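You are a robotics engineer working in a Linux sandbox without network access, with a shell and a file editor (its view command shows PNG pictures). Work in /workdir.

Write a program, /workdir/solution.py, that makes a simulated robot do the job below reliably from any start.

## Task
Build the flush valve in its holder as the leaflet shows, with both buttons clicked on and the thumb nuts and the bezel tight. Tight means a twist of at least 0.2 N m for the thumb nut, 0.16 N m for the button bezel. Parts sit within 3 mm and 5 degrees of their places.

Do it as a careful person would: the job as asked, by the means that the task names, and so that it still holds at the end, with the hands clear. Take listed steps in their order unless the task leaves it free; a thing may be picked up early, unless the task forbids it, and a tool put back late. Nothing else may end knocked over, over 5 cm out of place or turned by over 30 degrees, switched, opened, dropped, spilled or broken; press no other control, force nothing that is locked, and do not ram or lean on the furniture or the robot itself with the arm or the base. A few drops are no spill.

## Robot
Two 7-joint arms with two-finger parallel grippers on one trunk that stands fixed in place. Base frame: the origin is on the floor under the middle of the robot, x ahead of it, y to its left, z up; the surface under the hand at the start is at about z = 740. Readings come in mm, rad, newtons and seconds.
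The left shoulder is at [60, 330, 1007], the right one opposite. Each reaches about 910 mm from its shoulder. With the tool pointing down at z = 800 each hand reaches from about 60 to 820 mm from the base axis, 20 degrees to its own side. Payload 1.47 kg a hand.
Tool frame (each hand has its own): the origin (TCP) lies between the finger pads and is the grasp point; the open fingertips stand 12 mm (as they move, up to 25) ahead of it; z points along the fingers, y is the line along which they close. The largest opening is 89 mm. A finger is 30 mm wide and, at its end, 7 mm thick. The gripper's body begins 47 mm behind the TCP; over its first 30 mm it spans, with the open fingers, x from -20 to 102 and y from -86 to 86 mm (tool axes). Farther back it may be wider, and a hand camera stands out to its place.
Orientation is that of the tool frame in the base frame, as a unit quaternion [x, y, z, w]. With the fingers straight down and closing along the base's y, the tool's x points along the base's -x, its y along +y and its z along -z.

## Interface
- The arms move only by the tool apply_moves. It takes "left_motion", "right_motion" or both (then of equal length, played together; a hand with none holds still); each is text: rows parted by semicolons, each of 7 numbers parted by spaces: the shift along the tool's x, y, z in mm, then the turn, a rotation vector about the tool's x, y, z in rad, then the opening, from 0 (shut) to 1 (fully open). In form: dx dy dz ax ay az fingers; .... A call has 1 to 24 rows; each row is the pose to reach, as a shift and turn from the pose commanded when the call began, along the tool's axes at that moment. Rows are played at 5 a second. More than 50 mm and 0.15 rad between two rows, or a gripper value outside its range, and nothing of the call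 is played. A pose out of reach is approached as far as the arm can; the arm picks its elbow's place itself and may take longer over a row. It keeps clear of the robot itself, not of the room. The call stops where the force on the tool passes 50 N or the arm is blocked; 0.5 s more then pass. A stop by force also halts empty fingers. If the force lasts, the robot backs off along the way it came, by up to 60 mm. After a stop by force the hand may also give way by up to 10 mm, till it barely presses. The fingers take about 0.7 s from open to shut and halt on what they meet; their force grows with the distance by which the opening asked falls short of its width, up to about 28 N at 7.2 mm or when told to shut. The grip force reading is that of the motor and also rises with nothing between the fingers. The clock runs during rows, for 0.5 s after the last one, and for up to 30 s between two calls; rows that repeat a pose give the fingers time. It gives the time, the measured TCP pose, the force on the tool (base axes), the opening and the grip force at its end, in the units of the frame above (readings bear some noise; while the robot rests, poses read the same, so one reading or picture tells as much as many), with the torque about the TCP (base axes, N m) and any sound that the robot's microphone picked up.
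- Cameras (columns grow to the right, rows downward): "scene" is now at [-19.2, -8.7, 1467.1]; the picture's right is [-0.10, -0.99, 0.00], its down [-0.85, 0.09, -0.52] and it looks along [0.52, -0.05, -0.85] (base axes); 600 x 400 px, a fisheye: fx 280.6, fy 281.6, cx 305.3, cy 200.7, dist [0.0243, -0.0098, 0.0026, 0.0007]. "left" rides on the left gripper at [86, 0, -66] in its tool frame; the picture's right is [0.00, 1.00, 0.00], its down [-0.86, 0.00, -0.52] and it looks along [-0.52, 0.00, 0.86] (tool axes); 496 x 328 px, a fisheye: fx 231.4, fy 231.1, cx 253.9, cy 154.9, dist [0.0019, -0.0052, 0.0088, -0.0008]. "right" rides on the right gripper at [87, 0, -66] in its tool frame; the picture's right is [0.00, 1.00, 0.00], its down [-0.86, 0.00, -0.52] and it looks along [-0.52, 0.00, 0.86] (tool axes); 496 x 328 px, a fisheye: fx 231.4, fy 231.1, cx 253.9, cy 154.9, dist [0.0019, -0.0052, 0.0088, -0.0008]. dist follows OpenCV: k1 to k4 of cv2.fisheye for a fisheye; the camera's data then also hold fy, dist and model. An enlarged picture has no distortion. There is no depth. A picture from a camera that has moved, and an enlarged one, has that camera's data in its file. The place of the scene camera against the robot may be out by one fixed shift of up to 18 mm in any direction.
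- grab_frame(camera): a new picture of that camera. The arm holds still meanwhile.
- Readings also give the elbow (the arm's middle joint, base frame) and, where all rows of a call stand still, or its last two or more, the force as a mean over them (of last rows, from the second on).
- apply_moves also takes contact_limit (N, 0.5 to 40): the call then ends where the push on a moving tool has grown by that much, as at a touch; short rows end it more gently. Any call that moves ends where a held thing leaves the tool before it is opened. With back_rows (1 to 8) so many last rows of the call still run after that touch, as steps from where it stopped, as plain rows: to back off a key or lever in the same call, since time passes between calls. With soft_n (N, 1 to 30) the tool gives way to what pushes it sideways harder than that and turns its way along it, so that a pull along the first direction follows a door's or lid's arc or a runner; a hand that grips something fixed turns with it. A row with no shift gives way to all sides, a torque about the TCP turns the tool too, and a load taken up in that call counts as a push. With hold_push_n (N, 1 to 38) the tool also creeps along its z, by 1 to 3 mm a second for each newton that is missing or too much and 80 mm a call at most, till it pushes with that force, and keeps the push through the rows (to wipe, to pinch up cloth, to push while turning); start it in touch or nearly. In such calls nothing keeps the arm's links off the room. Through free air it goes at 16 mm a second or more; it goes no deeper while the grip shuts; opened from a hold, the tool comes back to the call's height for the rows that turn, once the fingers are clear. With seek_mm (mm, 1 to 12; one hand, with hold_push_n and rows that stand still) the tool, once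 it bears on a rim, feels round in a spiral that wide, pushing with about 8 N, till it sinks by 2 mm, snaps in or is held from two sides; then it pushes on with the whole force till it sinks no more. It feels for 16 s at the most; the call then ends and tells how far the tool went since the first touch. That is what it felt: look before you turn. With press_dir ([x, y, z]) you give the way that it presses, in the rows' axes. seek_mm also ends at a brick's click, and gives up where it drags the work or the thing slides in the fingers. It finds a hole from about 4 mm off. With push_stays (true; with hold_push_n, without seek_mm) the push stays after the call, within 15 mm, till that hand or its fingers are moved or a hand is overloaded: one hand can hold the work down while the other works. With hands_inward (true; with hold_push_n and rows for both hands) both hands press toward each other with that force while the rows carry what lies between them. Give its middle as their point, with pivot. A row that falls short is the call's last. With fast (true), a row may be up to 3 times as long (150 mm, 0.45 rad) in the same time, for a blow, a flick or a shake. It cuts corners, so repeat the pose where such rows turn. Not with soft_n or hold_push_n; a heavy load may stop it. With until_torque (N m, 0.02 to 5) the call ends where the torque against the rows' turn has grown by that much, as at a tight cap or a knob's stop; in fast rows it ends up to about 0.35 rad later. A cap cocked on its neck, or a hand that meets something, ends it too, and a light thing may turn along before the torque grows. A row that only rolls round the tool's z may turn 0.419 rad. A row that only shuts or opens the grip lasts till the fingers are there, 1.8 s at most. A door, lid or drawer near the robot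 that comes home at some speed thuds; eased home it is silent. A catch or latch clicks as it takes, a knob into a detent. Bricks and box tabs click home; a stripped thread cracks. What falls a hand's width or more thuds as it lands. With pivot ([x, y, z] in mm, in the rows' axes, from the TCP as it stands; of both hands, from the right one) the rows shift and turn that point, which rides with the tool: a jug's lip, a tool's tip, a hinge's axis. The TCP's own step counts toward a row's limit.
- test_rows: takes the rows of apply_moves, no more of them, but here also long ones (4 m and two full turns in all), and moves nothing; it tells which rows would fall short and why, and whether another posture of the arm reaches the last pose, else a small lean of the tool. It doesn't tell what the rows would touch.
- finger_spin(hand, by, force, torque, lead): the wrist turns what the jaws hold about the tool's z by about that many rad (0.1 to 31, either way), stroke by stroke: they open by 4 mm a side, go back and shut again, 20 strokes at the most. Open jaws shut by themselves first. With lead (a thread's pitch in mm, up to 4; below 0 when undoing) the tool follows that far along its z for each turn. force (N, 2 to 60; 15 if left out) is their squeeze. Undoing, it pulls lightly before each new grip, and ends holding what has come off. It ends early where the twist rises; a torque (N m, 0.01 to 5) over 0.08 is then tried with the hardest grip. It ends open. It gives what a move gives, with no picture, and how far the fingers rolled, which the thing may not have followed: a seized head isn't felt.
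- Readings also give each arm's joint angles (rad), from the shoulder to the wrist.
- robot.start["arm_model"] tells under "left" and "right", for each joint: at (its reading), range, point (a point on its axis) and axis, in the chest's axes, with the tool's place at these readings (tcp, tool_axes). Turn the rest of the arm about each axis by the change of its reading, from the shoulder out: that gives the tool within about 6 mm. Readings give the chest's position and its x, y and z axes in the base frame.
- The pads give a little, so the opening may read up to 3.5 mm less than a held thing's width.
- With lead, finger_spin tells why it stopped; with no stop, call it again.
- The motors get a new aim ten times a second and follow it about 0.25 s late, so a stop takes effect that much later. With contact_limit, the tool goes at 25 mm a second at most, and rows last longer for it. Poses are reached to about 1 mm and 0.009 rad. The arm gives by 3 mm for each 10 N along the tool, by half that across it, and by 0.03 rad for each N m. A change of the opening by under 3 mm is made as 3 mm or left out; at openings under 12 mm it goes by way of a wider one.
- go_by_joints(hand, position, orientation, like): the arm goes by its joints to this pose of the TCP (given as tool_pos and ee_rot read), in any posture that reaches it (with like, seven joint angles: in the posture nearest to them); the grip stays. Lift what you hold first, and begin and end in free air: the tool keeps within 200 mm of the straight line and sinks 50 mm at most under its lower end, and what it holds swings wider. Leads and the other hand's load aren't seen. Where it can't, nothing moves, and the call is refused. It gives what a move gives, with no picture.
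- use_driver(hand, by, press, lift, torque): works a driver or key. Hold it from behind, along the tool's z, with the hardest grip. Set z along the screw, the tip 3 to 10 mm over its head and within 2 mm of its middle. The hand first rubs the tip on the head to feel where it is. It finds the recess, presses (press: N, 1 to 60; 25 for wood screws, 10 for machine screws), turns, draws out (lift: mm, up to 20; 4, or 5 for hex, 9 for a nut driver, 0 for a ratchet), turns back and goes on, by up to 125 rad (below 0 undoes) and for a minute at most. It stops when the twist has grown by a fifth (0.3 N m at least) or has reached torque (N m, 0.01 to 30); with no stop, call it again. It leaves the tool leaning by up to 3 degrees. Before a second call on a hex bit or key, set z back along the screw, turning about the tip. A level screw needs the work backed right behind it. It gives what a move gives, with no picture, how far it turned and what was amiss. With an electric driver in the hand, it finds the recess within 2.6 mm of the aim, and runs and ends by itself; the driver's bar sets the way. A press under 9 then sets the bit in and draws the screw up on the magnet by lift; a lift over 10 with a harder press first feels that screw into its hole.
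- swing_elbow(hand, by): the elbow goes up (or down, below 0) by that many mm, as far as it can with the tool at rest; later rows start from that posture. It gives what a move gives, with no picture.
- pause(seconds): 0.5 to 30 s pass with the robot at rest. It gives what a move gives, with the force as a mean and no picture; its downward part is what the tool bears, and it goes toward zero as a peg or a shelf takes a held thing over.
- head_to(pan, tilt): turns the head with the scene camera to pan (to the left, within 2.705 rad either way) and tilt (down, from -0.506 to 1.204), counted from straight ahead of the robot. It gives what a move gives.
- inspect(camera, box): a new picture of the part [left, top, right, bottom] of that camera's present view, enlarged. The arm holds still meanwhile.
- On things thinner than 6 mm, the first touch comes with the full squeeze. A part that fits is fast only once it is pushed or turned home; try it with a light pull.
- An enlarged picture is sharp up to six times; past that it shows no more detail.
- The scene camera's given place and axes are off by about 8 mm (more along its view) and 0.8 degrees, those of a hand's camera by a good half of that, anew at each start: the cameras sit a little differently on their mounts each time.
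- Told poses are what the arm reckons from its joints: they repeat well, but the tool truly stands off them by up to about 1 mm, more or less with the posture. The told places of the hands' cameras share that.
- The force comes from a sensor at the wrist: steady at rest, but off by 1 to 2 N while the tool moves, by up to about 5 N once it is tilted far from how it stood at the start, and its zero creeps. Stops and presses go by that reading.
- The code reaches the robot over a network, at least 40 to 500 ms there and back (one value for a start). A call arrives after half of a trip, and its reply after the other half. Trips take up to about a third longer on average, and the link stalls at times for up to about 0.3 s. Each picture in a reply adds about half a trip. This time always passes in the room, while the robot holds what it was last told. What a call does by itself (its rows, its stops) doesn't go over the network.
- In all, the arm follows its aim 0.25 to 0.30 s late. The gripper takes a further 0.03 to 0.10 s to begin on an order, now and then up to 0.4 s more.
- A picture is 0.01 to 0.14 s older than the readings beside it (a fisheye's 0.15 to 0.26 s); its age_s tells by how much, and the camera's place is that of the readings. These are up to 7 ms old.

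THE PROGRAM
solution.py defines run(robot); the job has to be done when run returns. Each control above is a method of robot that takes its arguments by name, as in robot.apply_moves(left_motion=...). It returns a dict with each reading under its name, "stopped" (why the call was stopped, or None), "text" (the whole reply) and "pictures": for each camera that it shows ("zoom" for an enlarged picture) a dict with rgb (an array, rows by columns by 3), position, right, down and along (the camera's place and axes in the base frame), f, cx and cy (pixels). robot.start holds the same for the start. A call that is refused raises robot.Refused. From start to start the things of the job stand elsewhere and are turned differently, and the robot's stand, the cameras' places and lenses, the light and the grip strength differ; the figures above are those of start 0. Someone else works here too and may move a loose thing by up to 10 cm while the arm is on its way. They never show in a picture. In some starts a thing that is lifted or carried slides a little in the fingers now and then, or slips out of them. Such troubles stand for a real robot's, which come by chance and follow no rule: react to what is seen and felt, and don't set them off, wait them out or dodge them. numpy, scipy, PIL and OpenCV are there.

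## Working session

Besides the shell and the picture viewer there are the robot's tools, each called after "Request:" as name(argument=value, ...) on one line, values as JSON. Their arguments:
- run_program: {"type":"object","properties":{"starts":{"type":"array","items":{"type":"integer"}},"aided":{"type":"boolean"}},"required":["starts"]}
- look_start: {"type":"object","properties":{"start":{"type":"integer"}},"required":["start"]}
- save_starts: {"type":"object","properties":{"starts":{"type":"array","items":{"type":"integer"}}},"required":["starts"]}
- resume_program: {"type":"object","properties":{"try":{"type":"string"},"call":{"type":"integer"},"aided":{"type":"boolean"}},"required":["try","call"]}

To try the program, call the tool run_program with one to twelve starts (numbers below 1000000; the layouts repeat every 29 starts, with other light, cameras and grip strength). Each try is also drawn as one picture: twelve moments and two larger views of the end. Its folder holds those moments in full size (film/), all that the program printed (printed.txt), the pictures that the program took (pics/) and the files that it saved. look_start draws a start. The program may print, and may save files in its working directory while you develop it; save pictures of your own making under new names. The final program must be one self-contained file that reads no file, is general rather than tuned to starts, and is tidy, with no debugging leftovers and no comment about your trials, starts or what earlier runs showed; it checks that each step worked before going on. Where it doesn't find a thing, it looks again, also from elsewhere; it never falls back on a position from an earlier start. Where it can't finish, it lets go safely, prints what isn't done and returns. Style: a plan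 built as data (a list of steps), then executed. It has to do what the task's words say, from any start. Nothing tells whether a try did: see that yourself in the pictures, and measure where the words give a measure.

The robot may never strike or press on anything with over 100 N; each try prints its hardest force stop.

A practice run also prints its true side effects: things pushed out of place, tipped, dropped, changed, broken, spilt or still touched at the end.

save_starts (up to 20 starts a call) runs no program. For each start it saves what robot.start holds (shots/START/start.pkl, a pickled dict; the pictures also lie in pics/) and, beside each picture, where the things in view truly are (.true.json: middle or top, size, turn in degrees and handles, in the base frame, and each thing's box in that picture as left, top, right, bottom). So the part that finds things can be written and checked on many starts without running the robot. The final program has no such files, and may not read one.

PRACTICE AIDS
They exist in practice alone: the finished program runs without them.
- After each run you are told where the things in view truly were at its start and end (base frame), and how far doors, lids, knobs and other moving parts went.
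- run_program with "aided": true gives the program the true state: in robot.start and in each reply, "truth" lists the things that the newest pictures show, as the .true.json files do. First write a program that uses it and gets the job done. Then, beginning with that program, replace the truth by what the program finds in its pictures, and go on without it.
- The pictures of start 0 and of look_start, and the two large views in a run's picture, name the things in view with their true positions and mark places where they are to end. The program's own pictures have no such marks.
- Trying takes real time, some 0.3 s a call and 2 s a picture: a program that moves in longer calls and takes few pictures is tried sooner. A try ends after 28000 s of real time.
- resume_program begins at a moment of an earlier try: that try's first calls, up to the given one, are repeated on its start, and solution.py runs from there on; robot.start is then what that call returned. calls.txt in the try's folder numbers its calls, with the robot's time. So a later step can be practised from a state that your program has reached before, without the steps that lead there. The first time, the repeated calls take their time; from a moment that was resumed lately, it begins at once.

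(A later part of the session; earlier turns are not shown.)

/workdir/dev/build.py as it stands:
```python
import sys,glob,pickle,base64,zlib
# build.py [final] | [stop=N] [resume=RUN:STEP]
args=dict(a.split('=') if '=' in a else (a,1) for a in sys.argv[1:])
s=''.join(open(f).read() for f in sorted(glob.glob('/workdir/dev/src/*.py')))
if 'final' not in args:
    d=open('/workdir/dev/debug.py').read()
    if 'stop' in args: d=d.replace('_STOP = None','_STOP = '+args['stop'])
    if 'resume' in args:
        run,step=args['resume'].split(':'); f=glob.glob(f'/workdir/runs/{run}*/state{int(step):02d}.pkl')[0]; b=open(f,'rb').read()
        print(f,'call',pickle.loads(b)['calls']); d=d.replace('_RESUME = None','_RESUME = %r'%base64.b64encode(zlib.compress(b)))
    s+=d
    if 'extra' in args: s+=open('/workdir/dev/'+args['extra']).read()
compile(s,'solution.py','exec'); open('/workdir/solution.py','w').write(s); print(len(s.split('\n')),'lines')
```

```bash
cd /workdir && cat dev/src/60_table.py dev/src/70_planner.py
```

```text
# ---------------------------------------------------------------- what is on the table

class Table:
    """What is known of the things on the table, and of the room between them."""

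    CELL = 10.0
    CENTRE, HALF_X, HALF_Y = (650, 0), 500, 750

    def __init__(self, needed):
        self.needed = needed  # how many things of each shape there are
        self.block = None
        self.built = {}       # for each step that is done, the part as it sits in the valve
        self.loose = []
        self.clutter = []     # the leaflet, the wall and whatever else stands behind the work
        self.cells = grid(self.CENTRE, self.HALF_X, self.HALF_Y, self.CELL)
        self.open = None      # the cells that are table top

    @property
    def frame(self):
        return self.block.pose

    def things(self, without=None):
        return [body for body in (self.block, *self.built.values(), *self.loose) if body is not without]

    def obstacles(self, without=None):
        return self.things(without) + self.clutter

    def of(self, shape):
        return [body for body in self.loose if body.shape is shape]

    def missing(self, shape):
        return self.needed[shape] - sum(body.shape is shape for body in (*self.loose, *self.built.values()))

    def next_for(self, step):
        """The part to use for a step: near its place, and surely what it seems."""
        goal = self.frame @ step.place
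        return min(self.of(step.shape), key=lambda body: apart(body.pose, goal) - 100 * body.rating, default=None)

    def swap(self, old, *new):
        self.loose = [body for body in self.loose if body is not old] + list(new)

    def chart(self, view, smallest):
        """Maps the table top. Whatever is not known, and larger than `smallest`, counts as a tall obstacle."""
        pixels = view.project(self.cells)
        plain = view.coloured('table') | (view.outreach(self.things()) < FAR)
        strange = ~(view.inside(pixels) & view.sample(plain, pixels))
        strange = np.uint8(strange).reshape(int(2 * self.HALF_Y / self.CELL) + 1, -1)
        strange = cv2.morphologyEx(strange, cv2.MORPH_CLOSE, np.ones((3, 3)))
        self.open = cv2.morphologyEx(strange, cv2.MORPH_OPEN, np.ones((int(smallest / self.CELL) | 1,) * 2)) == 0
        cells = self.cells[~self.open.ravel() & (self.cells[:, 0] > self.block.origin[0] + 110)]
        self.clutter = []
        for y in range(-650, 650, 50):
            behind = cells[(cells[:, 1] >= y) & (cells[:, 1] <= y + 50), 0]
            if len(behind):
                screen = Prism(box(behind.min() - 5, behind.min() + 400, y, y + 50), 0, 270)
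                self.clutter.append(Body(Shape('clutter', [screen]), shift(z=TABLE)))

    def on_top(self, places, border):
        """Those of the places that are on the table top and at least `border` inside its open part."""
        inside = cv2.distanceTransform(np.pad(np.uint8(self.open), 1), cv2.DIST_L2, 5)[1:-1, 1:-1] * self.CELL
        cell = np.rint((places[:, :2] - self.cells[0, :2]) / self.CELL).astype(int)
        column, row = np.clip(cell, 0, np.array(inside.shape[::-1]) - 1).T
        return places[inside[row, column] > border]

    def slots(self):
        """Where the rods stand in their rack."""
        return [carry(rack.pose, [0, SLOT_Y * end, 4]) for rack in self.of(RACK) for end in ENDS]

    def look_for(self, view, shape, count, others, fallen=False, least=0.42):
        """Up to `count` things of a shape that the view shows besides the others, the surest first."""
        places = self.on_top(grid(self.CENTRE, self.HALF_X, self.HALF_Y, 4 if shape is BRIDGE else 3), 15)
        found = [] if shape is ROD else find(view, shape, places, others, count, least=least)
        for slot in self.slots() if shape is ROD else ():
            found += find(view, ROD, grid(slot, 2, 2, 1, slot[2]), others + found, 1, [(0, 0)], least - 0.1)
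        if fallen and not shape.period:
            found += find(view, shape, places, others, count, attitudes_of(shape, True), 0.6)
        found = [body for body in found if shape.colour != 'chrome' or on_bare_top(view, body, others)]
        return sorted(found, key=lambda body: -body.rating)[:count]

    def gather(self, view, fallen=False, least=0.42):
        """Adds the things that are missing and show in the view."""
        for family in FAMILIES:
            found = [body for shape in family if self.missing(shape) > 0
                     for body in self.look_for(view, shape, self.missing(shape) + len(family) // 3,
                                               self.things(), fallen, least)]
            for body in sorted(found, key=lambda body: -body.rating):
                if self.missing(body.shape) > 0 and not any(overlap(body, other) for other in self.loose):
                    self.loose.append(body)

    def spot(self, view, body, within, least=0.45):
        """The thing as the view shows it near its known place, if it does; it has more likely stayed as it was."""
        others, (yaw, tilt) = self.things(body), attitude(body.pose)
        turns = body.shape.period or abs(tilt) > 45
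        attitudes = [(yaw, tilt)] + (attitudes_of(body.shape, True) if turns else [])
        places = grid(body.middle, within, within, max(1, within / 7), body.bounds[0][2])
        found = find(view, body.shape, places, others, 1, attitudes, least)
        stayed = fit(view, body, (3, 3, 0, 0, 0, 5 if turns else 0), others)
        stayed.rating = view.support(stayed, others)
        if stayed.rating > least + 0.15:
            found.append(stayed)
        return max(found, key=lambda seen: merit(view, seen, others) * (1 + 0.12 * alike(seen, body)), default=None)

    def refresh(self, view, wanted=None):
        """Brings up to date the things in a view; gives the wanted one anew, or None if it isn't there."""
        result = None
        for body in [body for family in FAMILIES for shape in family for body in self.of(shape)]:
            if body is not wanted and not in_plain_view(view, body, self.things(body)):
                continue
            near = self.spot(view, body, 14)
            found = [near] if near else self.look_for(view, body.shape, 1, self.things(body), least=0.68)[:1]
            if body is wanted:
                self.swap(body, *found)
                result = found[0] if found else None
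            elif found and found[0].rating > 0.68:
                self.swap(body, *found)
        self.gather(view, least=0.6)
        return result

    def free_spots(self, part, count=6):
        """Roomy places near the holder to put a part down on, the best first."""
        wish = np.array([self.block.origin[0] - 110, 0.4 * self.block.origin[1]])
        places = self.on_top(grid(wish, 250, 350, 25), 55)
        others = self.obstacles(part)
        costs = [0.12 * norm(place[:2] - wish) - clearance(place[None], others, 90) for place in places]
        spots = []
        for place in places[np.argsort(costs)]:
            if len(spots) < count and all(norm(place - spot) > 70 for spot in spots):
                spots.append(place)
        return spots


# ---------------------------------------------------------------- choosing grips and ways

GAP = 7.0  # between each open finger and the part


@dataclass
class Grip:
    arm: Arm
    tool: np.ndarray
    width: float
    opening: float = WIDEST
    cost: float = 0.0


@dataclass
class Move:
    grip: Grip
    release: np.ndarray  # the tool's pose at which the part is let go
    goal: np.ndarray     # the part's pose then
    opening: float
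    cost: float
    rise: float          # how far above that pose the straight way down begins
    final: bool


def handiest(grips, count=80):
    return sorted(grips, key=lambda grip: grip.cost)[:count]


class Planner:
    """Chooses, for the table as it is now, where the hands take a part and where they put it."""

    def __init__(self, arms, table, part, thorough=False, setbacks=()):
        self.arms, self.table, self.part, self.thorough = arms, table, part, thorough
        self.setbacks = setbacks  # the arms and tilts with which this step has already failed
        self.obstacles = table.obstacles(part)
        self.known = {}

    def awkwardness(self, arm, tool, width):
        """A cost for gripping or letting go at a pose, and how wide to open there; None if it won't do."""
        key = (arm.side, round(width), *np.rint(tool[:3].ravel() * ((100, 100, 100, 5) * 3)).astype(int))
            self.known[key] = None
            tilt, winding = tilt_of(tool), abs(arm.winding(tool))
            spare = min(arm.spare(tool), arm.spare(raised(tool, 50)))
            if -35 < tilt < 65 and winding < (140 if abs(tilt) < 20 else 100) and SPARE < spare < 430:
                for opening, price in ((width + 2 * GAP, 0.0), (width + 7, 1.5)):
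                    skin = np.vstack([arm.skin(tool, opening), carry(tool, fingers(round(width)).skin)])
                    room = clearance(skin, self.obstacles, 14)
                    if room > 1.8 and skin[:, 2].min() > TABLE + 1:
                        cost = (abs(tilt) / 15 + (winding / 100) ** 2 + max(0, 25 - spare) / 10
                                + (14 - room) ** 2 / 40 + price)
                        self.known[key] = cost, opening
                        break

    def pinches(self, part, height):
        """The headings in which the fingers can close on a part; for each, the point between them, and the width."""
        hold, (yaw, tilt) = part.shape.hold, attitude(part.pose)
        if not hold.sided:
            for turned in range(0, 360, 15 if abs(tilt) < 45 else 180):
                yield yaw + turned, carry(part.pose, [0, hold.y, height]), hold.width, 0
            return
        skews = (0, 90, -10, 10, -20, 20) if self.thorough and abs(tilt) < 45 else (0, 90)
        for skew, turned in product(skews, (0, 180)):
            middle, closing = carry(part.pose, [hold.x, 0, height]), turn(z=yaw + skew)[:3, 1]
            extent = (part.corners - middle) @ closing
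            yield yaw + skew + turned, middle + (extent.max() + extent.min()) / 2 * closing, np.ptp(extent), skew

    def grips(self, part, low, steepest=60):
        inset = (part.shape.height - low) / 2
        floor = TABLE + 2 + (part.shape.hold.floor if abs(attitude(part.pose)[1]) < 45 else 0)
        tilts, slides = (0, 15, 30, 45, 60, -20), (0,)
        if self.thorough and part is self.part:
            tilts, slides = range(-30, 61, 5), (0, -8, 8)
        tilts = [tilt for tilt in tilts if abs(tilt) <= steepest]
        for (heading, middle, width, skew), tilt, slide in product(self.pinches(part, low + inset), tilts, slides):
            tool = tool_pose(middle, heading, tilt) @ shift(tilt / 15 + slide, 0, inset - tip_of(width))
            tool = raised(tool, max(0, floor - fingertips(tool, width)))
            if part.clearance(carry(tool, WRIST.skin[WRIST.skin[:, 2] > -90])) < 3:
                continue
            for arm in self.arms:
                rated = self.awkwardness(arm, tool, width)
                if rated:
                    yield Grip(arm, tool, width, rated[1], rated[0] + 2 * bool(skew) + (tilt < 0) + bool(slide))

    def moves(self, part, grips, goal, step=None):
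        """The ways to bring a part to a pose with one of the grips, the handiest first."""
        stands = abs(attitude(goal)[1]) < 45
        goals = [goal @ turn(z=yaw) for yaw in (range(0, 360, 15) if stands and not part.shape.period else (0,))]
        rise = step.entry + 10 - step.seat - step.drop if step else 25
        moves = []
        for grip in grips:
            arm, relative = grip.arm, inv(part.pose) @ grip.tool
            tilt = tilt_of(goal @ relative)
            if abs((goal @ relative)[2, 1]) > 0.1 or step and step.square and abs(tilt) > 5:
                continue
            doubt = 3 * sum(arm is failed and abs(tilt - failed_tilt) < 8 for failed, failed_tilt in self.setbacks)
            for pose in goals:
                release = pose @ relative
                rated = arm.spare(raised(release, rise)) > SPARE and self.awkwardness(arm, release, grip.width)
                if rated:
                    cost = grip.cost + rated[0] + doubt + abs(arm.winding(release) - arm.winding(grip.tool)) / 200
                    moves.append(Move(grip, release, pose, rated[1], cost, rise, bool(step)))
        return sorted(moves, key=lambda move: move.cost)

    @cached_property
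    def spots(self):
        return self.table.free_spots(self.part)

    def stops(self, tilt, yaw):
        """Poses in which the part could be put down."""
        shape = self.part.shape
        tilt = shape.rest_near(tilt)
        if shape is ROD and not tilt:
            yield from (Body(ROD, shift(*slot)) for slot in self.table.slots()
                        if all(norm(slot - rod.origin) > 10 for rod in self.table.of(ROD)))
            return
        for by in (0, 30, -30, 60, -60, 90, -90, 120, -120, 150, -150, 180) if shape.period or tilt else (0,):
            for spot in self.spots:
                stop = Body(shape, shift(*spot) @ shape.resting(yaw + by, tilt))
                if clearance(carry(stop.pose, shape.skin), self.obstacles) > 20:
                    yield stop

    def routes(self, part, step, stops):
        """The first moves of ways to fit the part that put it down so many times in between."""
        tilt = attitude(part.pose)[1]
        if stops == 0:
            if abs(tilt) < 45:
                grips = handiest(self.grips(part, step.low or part.shape.hold.low, 0 if step.square else 45))
                goal = raised(self.table.frame @ step.place, step.drop)
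                yield from self.moves(part, grips, goal, step)
            return
        grips = handiest(self.grips(part, part.shape.hold.low))
        for stop in self.stops(0 if stops == 1 else tilt, step.yaw if stops == 1 else 0) if grips else ():
            moves = self.moves(part, grips, raised(stop.pose, 1.0))
            if moves and next(self.routes(stop, step, stops - 1), None):
                yield from moves[:2]

    def options(self, step):
        """Moves towards fitting the part; a stop on the table is preferred to a very awkward direct move."""
        direct = list(self.routes(self.part, step, 0))
        yield from [move for move in direct if move.cost < 9][:40:4]
        yield from islice(self.routes(self.part, step, 1), 10)
        yield from [move for move in direct if move.cost >= 9][:20:4]
        yield from islice(self.routes(self.part, step, 2), 10)

    def shunts(self, grips=None):
        """Moves that only take the part to a roomy place."""
        grips = grips or handiest(self.grips(self.part, self.part.shape.hold.low))
        yaw, tilt = attitude(self.part.pose)
        for stop in self.stops(tilt, yaw) if grips else ():
            yield from self.moves(self.part, grips, raised(stop.pose, 1.0))[:2]


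def flight(arm, start, end, obstacles, opening, load=None):
    """Waypoints up, across and down, at the least height that keeps well clear of everything."""
    best, most = None, -np.inf
    lowest = min(start[2, 3], end[2, 3])
    for pull in (0, 120):
        for height in (lowest, *np.arange(lowest + 15, 1080, 15)):
            first, last = (arm.drawn_in(raised(pose, max(0, height - pose[2, 3]))) for pose in (start, end))
            corners = [first, last]
            if pull:
                corners[1:1] = [shift(*pull * unit(arm.shoulder[:2] - pose[:2, 3])) @ pose for pose in corners]
            room = 22.0
            for pose in arm.way(corners[1:], 25, 12, start=first):
                points = arm.skin(pose, opening)
                if load:
                    points = np.vstack([points, carry(pose @ load.pose, load.shape.skin)])
                room = clearance(points, obstacles, room)
                if room < most:
                    break
            if room > most + 1:
                best, most = corners, room
            if most > 21:
                return best
    if most < 3:
        raise Trouble(f'the {arm.side} arm has no clear way')
    return best


def outlooks(arm, point, height, obstacles, winding=0):
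    """Poses at a height from which the hand's camera sees a point, the handiest first."""
    options = []
    for turned, tilt, back in product(range(-120, 121, 30), (0, 15, 30, 45), range(0, 201, 50)):
        place = np.r_[point[:2] + back * unit(arm.shoulder[:2] - point[:2]), height]
        pose = tool_pose(place, arm.bearing(place) + turned, tilt)
        seen = unit(carry(inv(pose @ arm.mount), point))
        if SPARE < arm.spare(pose) < 430 and abs(seen[0]) < 0.4 and -0.33 < seen[1] < 0.2:
            options.append((abs(turned - winding) / 30 + tilt / 25 + back / 100, pose))
    for _, pose in sorted(options, key=lambda option: option[0]):
        if clearance(arm.skin(pose, WIDEST), obstacles) > 22:
            yield pose
```

```bash
cd /workdir && cat dev/src/80_job.py
```

```text
# ---------------------------------------------------------------- doing

SEATED = 3.5  # how far off its seat a part may seem to be


class Job:
    """The robot at its table: looking, taking hold and putting down."""

    def __init__(self, robot, needed):
        self.link = Link(robot)
        self.arms = [Arm(self.link, side) for side in ('left', 'right')]
        self.table = Table(needed)
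        self.head_error = np.eye(4)
        self.setbacks = []

    def make_way(self, arm):
        for other in self.arms:
            if other is not arm:
                self.park(other)

    def can_reach(self, arm, goals):
        fault = arm.fault(goals)
        if 'other arm' in fault:
            self.make_way(arm)
            fault = arm.fault(goals)
        return not fault

    def travel(self, arm, goal, opening=None):
        """Takes an arm to a pose by a clear way, once the other arm has made room."""
        if goal is not arm.home:
            self.make_way(arm)
        widest = arm.opening if opening is None else max(opening, arm.opening)
        obstacles = self.table.obstacles() if self.table.block else []
        corners = flight(arm, arm.pose, goal, obstacles, widest, arm.load)
        if norm(corners[0][:3, 3] - arm.pose[:3, 3]) > 3:
            arm.go(corners[0])
        arm.asked = arm.asked if opening is None else opening
        arm.go(*corners[1:], corners[-1], goal)

    def park(self, arm):
        if norm(arm.pose[:3, 3] - arm.home[:3, 3]) > 20:
            self.travel(arm, arm.home)

    def overview(self):
        """A sharp picture of the whole table from the head."""
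        for arm in self.arms:
            self.park(arm)
        self.link.call('head_to', pan=0.0, tilt=0.92)
        self.link.call('pause', seconds=0.5)
        tiles = [self.link.call('inspect', camera='scene', box=[u, v, u + 144, v + 116])['pictures']['zoom']
                 for u in (100, 233, 366) for v in (90, 195)]
        return View(mosaic(tiles), self.head_error)

    def look_at(self, point, radius, height=985.0, arms=None, winding=0):
        """A picture of a place from the handiest hand."""
        for arm in arms or sorted(self.arms, key=lambda arm: norm(arm.shoulder - point)):
            for pose in islice(outlooks(arm, point, height, self.table.obstacles(), winding), 6):
                if self.can_reach(arm, [pose]):
                    self.travel(arm, pose, WIDEST)
                    return arm.view(point, radius)
        raise Trouble('no hand can look at the place')

    def set_holder(self, pose):
        self.table.block = Body(BLOCK, pose)
        self.table.built[FOOTING] = Body(BASE, pose)

    def find_holder(self, overview):
        """Finds the holder, and with it how the hands' cameras sit on their mounts."""
        found = find(overview, HOLDER, grid((580, 0), 330, 400, 5), least=0.2)
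        if not found:
            raise Trouble('the holder is not to be seen')
        holder = found[0]
        self.set_holder(holder.pose)
        self.table.chart(overview, 95)
        for arm in sorted(self.arms, key=lambda arm: -norm(arm.shoulder - holder.origin)):
            views = [self.look_at(holder.origin + [0, 0, 50], 145, arms=[arm], winding=winding)
                     for winding in (-90, 0, 90)]
            for _ in range(2):
                error, holder = calibrate(views, holder, (30, 30, 0.5, 0.05, 0.05, 3), (5, 5, 6, 0.6, 0.6, 0.6))
                holder = holder.moved(max(
                    (holder.pose, holder.pose @ turn(z=180)),
                    key=lambda pose: sum(view.support(Body(SEAT, pose)) for view in views)))
            arm.camera_error = error
            self.set_holder(shift(*holder.origin[:2], TABLE) @ turn(z=attitude(holder.pose)[0]))
        self.head_error = calibrate([overview], holder, np.zeros(6), (12, 12, 15, 0.9, 0.9, 0.9))[0]

    def survey(self, overview, fallen=False):
        self.table.chart(overview, 95)
        self.table.gather(overview)
        self.table.gather(overview, fallen)
        self.table.chart(overview, 50)

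    def search(self, shape, near=None):
        """Looks for a missing part: about its last place, then from the head, then all over the table."""
        table = self.table
        places = [rack.origin for rack in table.of(RACK) if shape is ROD] + ([] if near is None else [near])
        tour = [table.block.origin + [x, y, 0] for x, y in
                ((130, 0), (130, 250), (130, -250), (-110, -250), (-110, 0), (-110, 250), (0, 450), (0, -450))]
        for place in (*places, None, *tour):
            if place is None:
                self.survey(self.overview(), fallen=True)
            else:
                try:
                    view = self.look_at(np.r_[place[:2], TABLE], 220, 1000.0)
                except Trouble:
                    continue
                table.refresh(view)
                table.gather(view, fallen=True, least=0.5)
            if not table.missing(shape):
                return
        if not table.of(shape):
            raise GiveUp(f'the {shape.name} is nowhere to be seen')

    def choose(self, part, step=None):
        """The handiest move for a step, or else out of the way, that the robot itself finds no fault with."""
        for thorough in (False, True):
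            planner = Planner(self.arms, self.table, part, thorough, self.setbacks)
            for move in planner.options(step) if step else islice(planner.shunts(), 12):
                arm, pick, release = move.grip.arm, move.grip.tool, move.release
                over_pick, over_release = (arm.drawn_in(raised(pose, 140)) for pose in (pick, release))
                if self.can_reach(arm, [over_pick, pick, over_pick, over_release, raised(release, move.rise), release]):
                    return move
        return None

    def approach(self, part, step=None):
        """Brings a hand over a part; gives the part as seen from there, or None if it is somewhere else."""
        move = self.choose(part, step)
        if move:
            arm = move.grip.arm
            self.travel(arm, arm.drawn_in(raised(move.grip.tool, 120)), WIDEST)
        seen = self.table.refresh(arm.view(part.middle, 150) if move else self.look_at(part.middle, 150), part)
        return seen if seen and norm(seen.middle - part.middle) < 25 else None

    def fetch(self, step):
        """Takes up a part for a step; gives the move that was chosen for it."""
        table, last_place = self.table, None
        for _ in range(6):
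            if table.missing(step.shape):
                self.search(step.shape, last_place)
            part = table.next_for(step)
            last_place = part.middle
            part = self.approach(part, step)
            move = part and self.choose(part, step)
            if move:
                self.take(part, move)
                return move
            if part:
                beside = [other for other in table.loose if other.shape.hold and 0 < apart(other.pose, part.pose) < 150]
                if not any(map(self.shunt, sorted(beside, key=lambda other: apart(other.pose, part.pose)))):
                    raise Trouble(f'no hand has a way to take the {part.shape.name}')
        raise Trouble(f'the {step.shape.name} is not found where it seemed to be')

    def shunt(self, part):
        """Moves a part to a roomy place; False if no hand can."""
        if part not in self.table.loose or not self.choose(part):
            return False
        part = self.approach(part)
        move = part and self.choose(part)
        if move:
            self.take(part, move)
            self.put_down(move)
        return True

    def take(self, part, move):
        """Closes in on a part, looking again on the way, grips it and lifts it."""
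        table, grip, arm, width = self.table, move.grip, move.grip.arm, move.grip.width
        relative = inv(part.pose) @ grip.tool
        above = part.bounds[1][2] + 12 - fingertips(grip.tool, grip.opening)
        self.travel(arm, arm.drawn_in(raised(grip.tool, above + 35)), grip.opening)
        arm.go(raised(grip.tool, above))
        for height in (above, 0):
            if height == 0 and not arm.feel(part.pose @ relative, step=4):
                raise Trouble(f'the fingers touched something beside the {part.shape.name}')
            seen = table.spot(arm.view(part.middle, 1.2 * part.ball[1] + 15), part, 5, least=0.35)
            table.swap(part, seen or part)
            if seen is None or norm(untwist(inv(part.pose) @ seen.pose)[3:]) > 12:
                raise Trouble(f'the {part.shape.name} has moved')
            part = seen
            arm.go(raised(part.pose @ relative, height))
        arm.jaws(width - 8)
        if not -4 < arm.opening - width < 2.5:
            arm.jaws(grip.opening)
            raise Trouble(f'the fingers did not close on the {part.shape.name} as they should')
        table.swap(part)
        arm.load, arm.gripped = part.moved(inv(arm.pose) @ part.pose), width
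        arm.go(raised(arm.pose, 8), step=4)
        arm.go(raised(arm.pose, 40), step=20)

    @staticmethod
    def weigh_up(arm, view):
        """Measures how the part sits in the fingers; False if it isn't seen there."""
        held = follow(view, arm.held, arm.pose, ())
        if held.rating > 0.4:
            arm.load = held.moved(inv(arm.pose) @ held.pose)
        return held.rating > 0.4

    @staticmethod
    def tool_for(arm, goal):
        """The tool's pose that puts the held part at a pose; a round part keeps its present turn."""
        if not arm.load.shape.period and abs(attitude(goal)[1]) < 45:
            goal = goal @ turn(z=wrap(heading_of(arm.held.pose @ DOWN) - heading_of(goal @ DOWN)))
        return goal @ inv(arm.load.pose)

    def let_go(self, arm, opening):
        part, arm.load = arm.held, None
        arm.jaws(opening)
        return part

    def put_down(self, move):
        """Puts the held part down on the table."""
        arm, goal = move.grip.arm, move.goal
        self.travel(arm, arm.drawn_in(raised(goal @ inv(arm.load.pose), 70)))
        self.weigh_up(arm, arm.view(arm.held.middle, 1.2 * arm.held.ball[1] + 20))
        tool = self.tool_for(arm, goal)
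        if arm.feel(raised(tool, move.rise), step=5):
            arm.feel(raised(tool, -1.0), force=4, step=1.5)
        part = self.let_go(arm, move.opening)
        resting = part.shape.resting(*attitude(goal))
        self.table.loose.append(part.moved(shift(*part.middle[:2], part.moved(goal).bounds[0][2] - 1) @ resting))
        arm.go(raised(arm.pose, 50), step=20)

    def recover(self):
        """After trouble: the hands rise, and a part still held goes back on the table."""
        for arm in self.arms:
            if arm.load is None and arm.opening > arm.asked + 2:
                arm.jaws(arm.opening + 2 * GAP)
            lowest = (arm.held.corners if arm.load else arm.skin(arm.pose, arm.opening))[:, 2].min()
            if lowest < TABLE + 195:
                arm.play(arm.way([arm.drawn_in(raised(arm.pose, min(TABLE + 200 - lowest, 130)))], 15))
            if arm.load:
                self.setbacks.append((arm, tilt_of(arm.pose)))
                self.set_aside(arm)

    def set_aside(self, arm):
        for move in islice(Planner([arm], self.table, arm.held).shunts([Grip(arm, arm.pose, arm.gripped)]), 20):
            if self.can_reach(arm, [move.release]):
                return self.put_down(move)
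        spot = min(self.table.free_spots(None), key=lambda spot: norm(spot - arm.shoulder))
        self.travel(arm, tool_pose(spot + [0, 0, 150], arm.bearing(spot)))
        arm.feel(raised(arm.pose, -125))
        self.let_go(arm, arm.opening + 2 * GAP)
        arm.go(raised(arm.pose, 100), step=20)

    def sight(self, view, host, point, held):
        """The valve's frame as a part of it implies it, measured most closely about a point."""
        table = self.table
        expected, others = host.body(table.frame), [*table.things(table.built[host]), held]
        slack = (1.2, 1.2, 0.6, 0.3, 0.3, 0 if host.shape is TUBE else 0.6)
        tried = [fit(view, expected, slack, others, shift(*point), REACHES[first:]) for first in (1, 0)]
        seen = max(tried, key=lambda body: view.support(body, others))
        return seen.pose @ inv(host.place) if view.support(seen, others) > 0.5 else table.frame

    def check_seat(self, step, arm=None):
        """Gives how far a part stands above its seat, or None if it isn't there.

        The arm looks from where it is; if that doesn't show the part, a hand looks from elsewhere.
        """
        table = self.table
        expected, others = step.body(table.frame), table.things(table.built.get(step))
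        radius = expected.ball[1] + 40
        for winding in (None, -60, 60)[arm is None:]:
            view = (arm.view(expected.middle, radius) if winding is None else
                    self.look_at(expected.middle, radius, expected.bounds[1][2] + 85, winding=winding))
            seen = find_on_guide(view, expected, others, (0, -step.sinks), step.entry - step.seat)
            if seen.rating > (0.68 if step.shape.colour == 'chrome' else 0.5):
                table.built[step] = seen
                return seen.origin[2] - expected.origin[2]
        table.built.pop(step, None)
        return None

    def hover(self, step, tool_height, opening, headings):
        """Brings the handiest hand upright over a part of the valve; gives the arm and its working pose."""
        part = self.table.built[step]
        options = [(arm, tool_pose((*part.middle[:2], TABLE + tool_height), heading))
                   for arm in self.arms for heading in headings]
        options = [(abs(arm.winding(tool)) / 30 - min(arm.spare(tool), 40) / 4 + apart(arm.pose, tool) / 200, arm, tool)
                   for arm, tool in options if arm.spare(tool) > 2 and abs(arm.winding(tool)) < 140
                   and clearance(arm.skin(tool, opening), self.table.obstacles(part)) > -1]
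        for _, arm, tool in sorted(options, key=lambda option: option[0])[:6]:
            over = raised(tool, max(TABLE + step.entry, part.bounds[1][2]) + 15 - fingertips(tool, opening))
            if self.can_reach(arm, [over, tool]):
                self.travel(arm, over, opening)
                if self.check_seat(step, arm) is None:
                    raise Trouble(f'the {part.shape.name} is not where it was put')
                centring = shift(*(self.table.built[step].middle - part.middle)[:2])
                self.travel(arm, centring @ over, opening)
                return arm, centring @ tool
        raise Trouble(f'no hand reaches the {part.shape.name} upright')

    @staticmethod
    def leave(arm, step):
        """Lifts the open fingers clear of a part of the valve."""
        clear = TABLE + max(step.seat + step.shape.height, step.entry) + 15
        arm.go(raised(arm.pose, max(clear - fingertips(arm.pose, arm.opening), 25)), step=15)

    def push_down(self, step, force):
        """Pushes a part of the valve down with the fingertips; gives how far above its seat they then feel it."""
        hold, top = step.shape.hold, step.seat + step.shape.height
        headings = attitude(self.table.frame)[0] + step.yaw + np.arange(0, 360, 30)
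        arm, tool = self.hover(step, top + tip_of(hold.straddle), hold.straddle or 40,
                               headings[3::6] if hold.sided else headings)
        arm.jaws(hold.straddle)
        if not arm.feel(raised(tool, -step.sinks - 4), force=3):
            arm.shove(force)
        felt = fingertips(arm.pose, hold.straddle) - TABLE - top
        self.leave(arm, step)
        arm.jaws(hold.straddle or 40)
        return felt if self.check_seat(step, arm) is not None else None
```

```bash
cd /workdir && cat dev/src/90_plan.py dev/debug.py dev/sm.py
```

```text
# ---------------------------------------------------------------- the steps

@dataclass(frozen=True)
class Survey:
    name: str

    def do(self, job):
        overview = job.overview()
        job.find_holder(overview)
        job.survey(overview)


@dataclass(frozen=True)
class MakeRoom:
    """Moves aside, while that can still be done, the parts that the growing valve would hem in."""
    name: str
    fits: tuple

    def hemmed_in(self, job):
        future = copy(job.table)
        future.built = dict(future.built)
        for step in self.fits:
            part = future.next_for(step)
            if part and not any(Planner(job.arms, future, part).grips(part, part.shape.hold.low)):
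                yield part
            future.swap(part)
            future.built[step] = step.body(future.frame)

    def do(self, job):
        for _ in range(4):
            if not any(map(job.shunt, self.hemmed_in(job))):
                break


@dataclass(frozen=True)
class Fit:
    """Puts a part on its host. Heights are those of the part's underside above the table."""
    name: str
    shape: Shape
    host: 'Fit' = None    # the step that put in place what it goes onto
    y: float = 0.0
    entry: float = 0.0    # where it first meets what is already built
    guided: float = 0.0   # below this, it can only slide on to its seat
    seat: float = 0.0     # where it comes to rest
    sinks: float = 0.0    # how much further it goes when it is clicked or screwed home
    drop: float = 1.5     # how far above its seat it is let go
    yaw: float = 0.0
    low: float = None     # how far down the fingers reach, if less far than usual
    square: bool = False  # whether the hand has to be upright
    push: float = 0.0     # the force that a push fit takes

    @property
    def place(self):
        return shift(0, self.y, self.seat) @ turn(z=self.yaw)

    def body(self, frame):
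        return Body(self.shape, frame @ self.place)

    def do(self, job):
        excess = job.check_seat(self) if self in job.table.built else None
        if excess is None:
            excess = job.check_seat(self, self.bring(job))
        if excess is not None and excess > SEATED:
            excess = job.push_down(self, self.push or 15)
        if excess is None or excess > SEATED:
            raise Trouble(f'the {self.shape.name} is not on its seat')

    def bring(self, job):
        for _ in range(4):
            move = job.fetch(self)
            if not move.final:
                job.put_down(move)
                continue
            arm = move.grip.arm
            try:
                self.insert(job, move)
            finally:
                # Even a part that slipped from the fingers may have fallen onto its seat.
                if arm.load is None:
                    job.table.built[self] = self.body(job.table.frame)
            job.leave(arm, self)
            return arm
        raise Trouble(f'the {self.shape.name} cannot be brought within reach')

    def line_up(self, job, arm, height):
        """Measures the held part against its host, and brings it right over it."""
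        mouth = carry(job.table.frame, [0, self.y, self.entry])
        held = arm.held
        view = arm.view((held.middle + mouth) / 2, max(held.ball[1] + 25, 0.9 * norm(held.middle - mouth), 75))
        if not job.weigh_up(arm, view):
            raise Trouble(f'the {self.shape.name} does not sit in the fingers as it should')
        frame = job.sight(view, self.host, mouth, arm.held)
        goal = shift(*carry(frame, [0, self.y, self.entry])[:2], TABLE + height) @ turn(z=attitude(frame)[0] + self.yaw)
        tool = job.tool_for(arm, goal)
        arm.go(raised(tool, 2))
        arm.go(tool)
        return goal

    def insert(self, job, move):
        arm = move.grip.arm
        job.travel(arm, arm.drawn_in(raised(move.release, move.rise + 25)))
        self.line_up(job, arm, self.entry + 5)
        job.link.sounds.clear()
        for _ in range(4):
            if self.slide_on(arm, self.line_up(job, arm, self.entry + 3)):
                break
            arm.go(raised(arm.pose, TABLE + self.entry + 8 - arm.held.origin[2]), step=8)
        else:
            raise Trouble(f'the {self.shape.name} does not go on')
        job.let_go(arm, move.opening)

    def slide_on(self, arm, goal):
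        """Lowers the part from just over its host; True if it gets far enough to be let go."""
        def lower(over):
            end = np.r_[over[:2], TABLE + self.seat + self.drop]
            return arm.feel(shift(*end - carry(arm.aim, arm.load.origin)) @ arm.aim, force=5, step=2)

        def is_guided():
            return arm.held.origin[2] < TABLE + self.guided

        through = lower(goal[:3, 3])
        for _ in range(2):
            if not through and not is_guided():
                arm.seek(self.push or 8)
                if not self.push:
                    arm.ease()
                    through = lower(arm.held.origin)
        if not through and self.push:
            arm.shove(self.push)
        return through or is_guided()


@dataclass(frozen=True)
class Click:
    """Presses a button home with the shut fingertips."""
    name: str
    fit: Fit

    def do(self, job):
        if self.fit not in job.table.built:
            self.fit.do(job)
        excess = job.push_down(self.fit, 38)
        if excess is None or excess > SEATED or 'snap' not in ' '.join(job.link.sounds):
            raise Trouble(f'the {self.fit.shape.name} has not clicked')


@dataclass(frozen=True)
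class Tighten:
    """Screws a part down until it has twice stood the torque (N m)."""
    name: str
    fit: Fit
    lead: float
    torque: float

    def do(self, job):
        step, hold = self.fit, self.fit.shape.hold
        if step not in job.table.built:
            step.do(job)
        height = step.seat - step.sinks + max(hold.low, 4) + tip_of(hold.width)
        arm, tool = job.hover(step, height, hold.width + 8, range(0, 360, 30))
        if not arm.feel(tool):
            raise Trouble(f'the fingers touched something beside the {step.shape.name}')
        firm = 0
        for _ in range(9):
            arm.go(shift(*tool[:3, 3] - arm.pose[:3, 3]) @ arm.pose)
            firm = firm + 1 if arm.spin(self.lead, self.torque) else 0
            if firm == 2:
                break
        job.leave(arm, step)
        excess = job.check_seat(step, arm)
        if firm == 2 and excess is not None and excess > SEATED - step.sinks:
            excess = job.push_down(step, 5)
        if firm < 2 or excess is None or excess > SEATED - step.sinks:
            raise Trouble(f'the {step.shape.name} is not tight on its seat')


@dataclass(frozen=True)
class StandBack:
    name: str

    def do(self, job):
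        job.recover()
        for arm in job.arms:
            job.park(arm)


FOOTING = Fit('the base, which is in the holder', BASE)


def make_plan():
    """The leaflet's steps. The holder's +y end is the one that the valve's axis is nearer to."""
    tube = Fit('put the overflow tube on the seal', TUBE, FOOTING, VALVE_Y, 88, 53, 46)
    bridge = Fit('put the bridge on the columns', BRIDGE, FOOTING, 0, 160.5, 141, 136)
    nuts = [Fit('put a thumb nut on its column', NUT, bridge, COLUMN_Y * end, 160.5, 156.5, 152.5, sinks=7.5)
            for end in ENDS]
    large = Fit('put the large button on its rod', LARGE_BUTTON, bridge, VALVE_Y - ROD_Y, 186, 180, 168,
                sinks=1, yaw=-90, square=True)
    small = Fit('put the small button on its rod', SMALL_BUTTON, bridge, VALVE_Y + ROD_Y, 191, 180, 168,
                sinks=1, drop=8.5, yaw=90, low=17, square=True)
    bezel = Fit('put the bezel over the buttons', BEZEL, bridge, VALVE_Y, 191, 165, 161, sinks=6)
    steps = [
        Fit('push the seal onto its seat', SEAL, FOOTING, VALVE_Y, 88, 82, 42, drop=0.0, square=True, push=36),
        tube,
        Fit('put the large float on the tube', LARGE_FLOAT, tube, VALVE_Y, 144, 139.5, 52, drop=12, low=15),
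        Fit('put the first collar on the tube', COLLAR, tube, VALVE_Y, 144, 139.5, 78),
        Fit('put the small float on the tube', SMALL_FLOAT, tube, VALVE_Y, 144, 139.5, 93),
        Fit('put the second collar on the tube', COLLAR, tube, VALVE_Y, 144, 139.5, 115),
        *(Fit('put a spacer on its column', SPACER, FOOTING, COLUMN_Y * end, 160.5, 100, 36) for end in ENDS),
        bridge,
        *(step for nut in nuts for step in (nut, Tighten('tighten the thumb nut', nut, lead=1.25, torque=0.3))),
        *(Fit('put a push rod into the bridge', ROD, bridge, VALVE_Y + ROD_Y * end, 167, 160, 148) for end in ENDS),
        large, Click('click the large button on', large),
        small, Click('click the small button on', small),
        bezel, Tighten('tighten the bezel', bezel, lead=2.0, torque=0.25),
    ]
    fits = tuple(step for step in steps if isinstance(step, Fit))
    return [Survey('find the holder and the parts'), MakeRoom('make room about the holder', fits), *steps]


def carry_out(job, step):
    job.setbacks.clear()
    for attempt in range(8):
        try:
            if attempt:
                job.recover()
            return step.do(job)
        except Trouble as trouble:
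            print(f'{step.name}: {trouble}')
    raise GiveUp(f'too much went wrong in trying to {step.name}')


def run(robot):
    plan = make_plan()
    job = Job(robot, Counter([RACK] + [step.shape for step in plan if isinstance(step, Fit)]))
    for steps in (plan, [StandBack('let go and take the hands clear')]):
        try:
            while steps:
                carry_out(job, steps[0])
                print('done:', steps.pop(0).name)
        except GiveUp as reason:
            print(f'stopped: {reason}')
            print('not done:', '; '.join(step.name for step in steps))

# ======================= development only =======================
import time as _time, pickle as _pickle, base64 as _b64, traceback as _tb, zlib as _zlib
np.set_printoptions(precision=1, suppress=True, linewidth=200)
_D = dict(job=None, calls=0, t0=_time.time(), truth=[], pic=0, view=None, step='')
def log(*a):
    t = _D['job'].link.readings['time_s'] if _D['job'] else 0
    with open('log.txt', 'a') as f: f.write('%4d %5.0f %s\n' % (_D['calls'], t, ' '.join(str(x) for x in a)))
_print = print
def print(*a):
    log('PRINT', *[str(x)[:200] for x in a])
    if str(a[0]).startswith('stopped'): _print(*a)
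def _pz(P): return '%s h%.0f t%.1f' % (P[:3, 3], heading_of(P), tilt_of(P))
def _true(b):
    c = [t for t in _D['truth'] if t['name'] == b.shape.name]
    if not c: return ''
    t = min(c, key=lambda t: norm(np.array(t['centre']) - b.ball[0]))
    return 'truth %s y%s t%s z%s' % (t['centre'], t['yaw'], t['tilt'], t['foot_top_z'][0])
def _bd(b): return '%s %s rot%s r%.2f' % (b.shape.name, b.origin, untwist(b.pose)[3:], b.rating)
def _save(view, bodies, tag, others=()):
    im = view.rgb.copy()
    for b in bodies:
        for u, v in np.int32(np.rint(view.project(b.edges(view.eye, [*view.screens, *[o for o in others if o is not b]])[0]))):
            if 0 <= u < im.shape[1] and 0 <= v < im.shape[0]: im[v, u] = (255, 0, 255); im[v, min(u + 1, im.shape[1] - 1)] = (255, 0, 255)
    cv2.imwrite('d%04d_%s.jpg' % (_D['calls'], tag.replace(' ', '_')), im[..., ::-1], [1, 88])
def _wrap(cls, name):
    def deco(f):
        old = getattr(cls, name); setattr(cls, name, lambda self, *a, **k: f(old, self, *a, **k))
    return deco
@_wrap(Link, 'call')
def _(old, s, c, **k):
    _D['calls'] += 1
    try: r = old(s, c, **k)
    except Trouble as e: log('   REFUSED', c, e); raise
    if r.get('truth'): _D['truth'] = r['truth']
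    side = k.get('hand') or ('left' if 'left_motion' in k else 'right')
    opts = {a: b for a, b in k.items() if 'motion' not in a}
    odd = [l for l in r['text'].split('\n') if l.startswith(('heard', 'fingers rolled', 'strokes', 'seek', 'felt', 'since')) or 'reach' in l and 'every row' not in l or 'short' in l]
    if c in ('apply_moves', 'finger_spin', 'test_rows') and (r['stopped'] or odd or k.get('hold_push_n', 0) > 1):
        log('   ', c, opts, '|', r.get(side + '_tool_pos'), 'F', r.get(side + '_contact_force'), 'w', r.get(side + '_grip_width'), (r['stopped'] or '').replace('the force on the tool changed by as much as was asked; the commanded pose now lies on the row', 'TOUCH')[:40 if 'contact_limit' in k else 200], [o[:150] for o in odd])
    return r
@_wrap(Arm, 'play')
def _(old, s, poses, **k):
    try: return old(s, poses, **k)
    finally:
        R = s.link.readings
        with open('moves.txt', 'a') as f: f.write('%4d %s n%d aim %s got %s F%s w%.1f/%.1f %s\n' % (_D['calls'], s.side[0], len(poses), _pz(poses[-1]), _pz(s.pose), R[s.side + '_contact_force'], s.opening, s.asked, k or ''))
@_wrap(Arm, 'view')
def _(old, s, *a):
    v = old(s, *a); _D['view'] = v
    with open('v%04d.pkl' % _D['calls'], 'wb') as f:
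        _pickle.dump(dict(png=cv2.imencode('.png', v.rgb)[1], told=v.told, camera=v.camera, f=v.focal, c=v.centre, tool=s.pose, w=s.opening, state=_state(), truth=_D['truth']), f)
    return v
@_wrap(Job, 'find_holder')
def _(old, s, v):
    old(s, v); log('holder', s.table.frame[:3, 3], attitude(s.table.frame), [untwist(a.camera_error) for a in s.arms], untwist(s.head_error))
@_wrap(Job, 'survey')
def _(old, s, v, *a, **k):
    old(s, v, *a, **k); _save(v, s.table.things(), 'survey', s.table.things())
    log('survey', [(b.shape.name, int(b.origin[0]), int(b.origin[1]), round(b.rating, 2)) for b in s.table.loose if b.rating < 0.6], 'missing', [x.name for x in s.table.needed if s.table.missing(x)])
@_wrap(Job, 'search')
def _(old, s, shape, *a): log('SEARCH', shape.name); return old(s, shape, *a)
@_wrap(Job, 'choose')
def _(old, s, part, *a, **k):
    t = _time.time(); m = old(s, part, *a, **k)
    if m is None: log('PRINT no move', part.shape.name); return m
    log('  choose', m.grip.arm.side, _pz(m.grip.tool), 'w%.0f/%.0f' % (m.grip.width, m.grip.opening), '->', _pz(m.release), 'cost %.1f' % m.cost, 'FINAL' if m.final else 'STOP', '%.1fs' % (_time.time() - t)); return m
@_wrap(Job, 'take')
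def _(old, s, part, m): log('TAKE', '%s%.0f%s' % (m.grip.arm.side[0].upper(), tilt_of(m.grip.tool), '' if m.final else '>')); return old(s, part, m)
@_wrap(Table, 'refresh')
def _(old, s, v, wanted=None):
    _D['quiet'] = True; r = old(s, v, wanted); _D['quiet'] = False
    _save(v, s.things(), 'refresh', s.things()); log('  refresh', _bd(r) + ' ' + _true(r) if r else None); return r
@_wrap(Table, 'spot')
def _(old, s, v, b, *a, **k):
    r = old(s, v, b, *a, **k)
    if not _D.get('quiet'): _save(v, [r or b], 'spot'); log('  spot', _bd(r) if r else None)
    return r
_weigh_up = Job.weigh_up
def _w(arm, v):
    before = arm.held; ok = _weigh_up(arm, v); r = arm.held; r.rating = v.support(r); _save(v, [r], 'held')
    d = np.r_[arm.pose[:3, :3].T @ (r.middle - before.middle), arm.pose[:3, :3].T @ untwist(r.pose @ inv(before.pose))[3:]]
    log('  held', _bd(r), 'd', d, _true(r)); return ok
Job.weigh_up = staticmethod(_w)
@_wrap(Job, 'sight')
def _(old, s, v, host, point, held):
    r = old(s, v, host, point, held); b = Body(host.shape, r @ host.place); o = [*s.table.things(s.table.built[host]), held]
    _save(v, [b, held], 'sight', o); log('  sight', host.shape.name, carry(r, carry(inv(s.table.frame), point)) - point, 'yaw %.1f sup %.2f' % (attitude(r)[0], v.support(b, o))); return r
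@_wrap(Job, 'check_seat')
def _(old, s, step, arm=None):
    r = old(s, step, arm); b = s.table.built.get(step) or step.body(s.table.frame); _save(_D['view'], [b], 'seat', s.table.things())
    log('  seat', None if r is None else round(r, 1), _bd(b), _true(b)); return r
@_wrap(Job, 'push_down')
def _(old, s, *a):
    r = old(s, *a); log('PRINT felt:', None if r is None else round(r, 1)); return r
@_wrap(Fit, 'slide_on')
def _(old, s, arm, goal, *a, **k):
    e = arm.held.origin - goal[:3, 3]; r = old(s, arm, goal, *a, **k)
    log('  slide', r, 'err', e, 'bottom', arm.held.origin, 'F', arm.link.readings[arm.side + '_contact_force']); return r
_SHAPES = {v.name: v for v in list(globals().values()) if isinstance(v, Shape) and v is not HOLDER}
def _state():
    j = _D['job']; t = j.table; plan = [FOOTING] + make_plan(); P = lambda b: (b.shape.name, b.pose, b.rating)
    return dict(block=t.block and t.block.pose, built=[(plan.index(k), b.pose) for k, b in t.built.items()], loose=[P(b) for b in t.loose],
                clutter=[c.shape.prisms[0].polygon for c in t.clutter], open=None if t.open is None else (np.packbits(t.open), t.open.shape), needed={k.name: v for k, v in t.needed.items()},
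                head=j.head_error, index=_D.get('index'),
                arms=[dict(mount=a.mount, camera_error=a.camera_error, asked=a.asked, gripped=a.gripped, load=a.load and P(a.load), lens=dict(a.lens, rgb=a.lens['rgb'].shape)) for a in j.arms])
def _table(S):
    t = Table(Counter({_SHAPES[k]: v for k, v in S['needed'].items()})); plan = [FOOTING] + make_plan()
    def B(n, p, r=0): b = Body(_SHAPES[n], p); b.rating = r; return b
    t.block = Body(BLOCK, S['block']); t.built = {plan[i]: Body(plan[i].shape, p) for i, p in S['built']}; t.loose = [B(*x) for x in S['loose']]
    t.clutter = [Body(Shape('clutter', [Prism(p, 0, 270)]), shift(z=TABLE)) for p in S['clutter']]
    t.open = np.unpackbits(S['open'][0])[:np.prod(S['open'][1])].reshape(S['open'][1]) > 0
    return t
_RESUME = None
_STOP = None
_carry_out, _run, _make_plan, _Job = carry_out, run, make_plan, Job.__init__
def _init(self, robot, needed):
    if _RESUME:
        S = _pickle.loads(_zlib.decompress(_b64.b64decode(_RESUME))); _D['skip'] = S['index']; _D['calls'] = S['calls']
        robot.start['pictures'] = {k: dict(a['lens'], rgb=np.zeros(a['lens']['rgb'])) for k, a in zip(('left', 'right'), S['arms'])}
    _Job(self, robot, needed); _D['job'] = self
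    if _RESUME:
        self.table = _table(S); self.head_error = S['head']
        for a, d in zip(self.arms, S['arms']): a.mount, a.camera_error, a.asked = d['mount'], d['camera_error'], d['asked']
Job.__init__ = _init
def carry_out(job, step):
    _D['index'] = _D.get('index', -1) + 1
    if _D['index'] < _D.get('skip', 0): return
    if isinstance(step, StandBack): log('STEP 99', step.name); return _carry_out(job, step)
    if _STOP is not None and _D['index'] == _STOP: raise GiveUp('(dev stop)')
    job.link.call('pause', seconds=0.5)
    log('STEP', _D['index'], step.name, 'real %.0f' % (_time.time() - _D['t0']))
    _pickle.dump(dict(_state(), calls=_D['calls']), open('state%02d.pkl' % _D['index'], 'wb'))
    return _carry_out(job, step)
def run(robot):
    try: _run(robot)
    except Exception: log(_tb.format_exc()); _print(_tb.format_exc()[-500:])
    log('END real %.0f' % (_time.time() - _D['t0']))
import sys,glob,re
# compact story of runs: one line per step
for d in sorted(sum((glob.glob(f'/workdir/runs/{a}*/') for a in sys.argv[1:]),[])):
    print('==',d.split('/')[-2]); line=''
    for l in open(d+'log.txt'):
        t=l[11:].strip(); n=l[:4].strip()
        if t.startswith('STEP'): print(line) if line else 0; line='%s@%s:'%(t.split()[1],n)
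        elif t.startswith('choose'): last=t
        elif t.startswith('slide'): line+=' ok' if 'True' in t else ' STUCK(%s)'%n
        elif t.startswith('TAKE'): line+=' '+t[5:]
        elif 'seek_mm' in t: line+=' seek'
        elif t.startswith('seat'): line+=' s'+t.split()[1]+'/'+re.search(r' r([-\d.]+)',t).group(1)[1:]
        elif t.startswith('held'):
            r=float(re.search(r' r([-\d.]+)',t).group(1)); dd=[abs(float(x)) for x in re.search(r' d \[(.*?)\]',t).group(1).split()]
            if r<0.65 or max(dd)>3: line+=' held(%s r%.2f d%.0f)'%(n,r,max(dd))
        elif t.startswith('finger_spin'): line+=' spin'+('!' if 'torque asked' in t else '')
        elif 'heard' in t: line+=' '+re.search(r"heard[^']*",t).group(0)[7:30]
        elif t.startswith('SEARCH'): line+=' SEARCH(%s)'%n
        elif t.startswith('REFUSED'): line+=' REFUSED(%s)'%n
        elif t.startswith('PRINT') and not t.startswith(('PRINT done','PRINT not done')): line+=' [%s %s]'%(n,t.split(': ')[-1][:60])
        elif t.startswith('Traceback'): line+=' CRASH'
        elif t.startswith('END'): line+=' '+t
    print(line)
```

```bash
cd /workdir && python dev/build.py && df -h /workdir | tail -1 && du -sh runs
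```

```text
2012 lines
/dev/vda        252G  2.0G   80G   3% /
569M	runs
```

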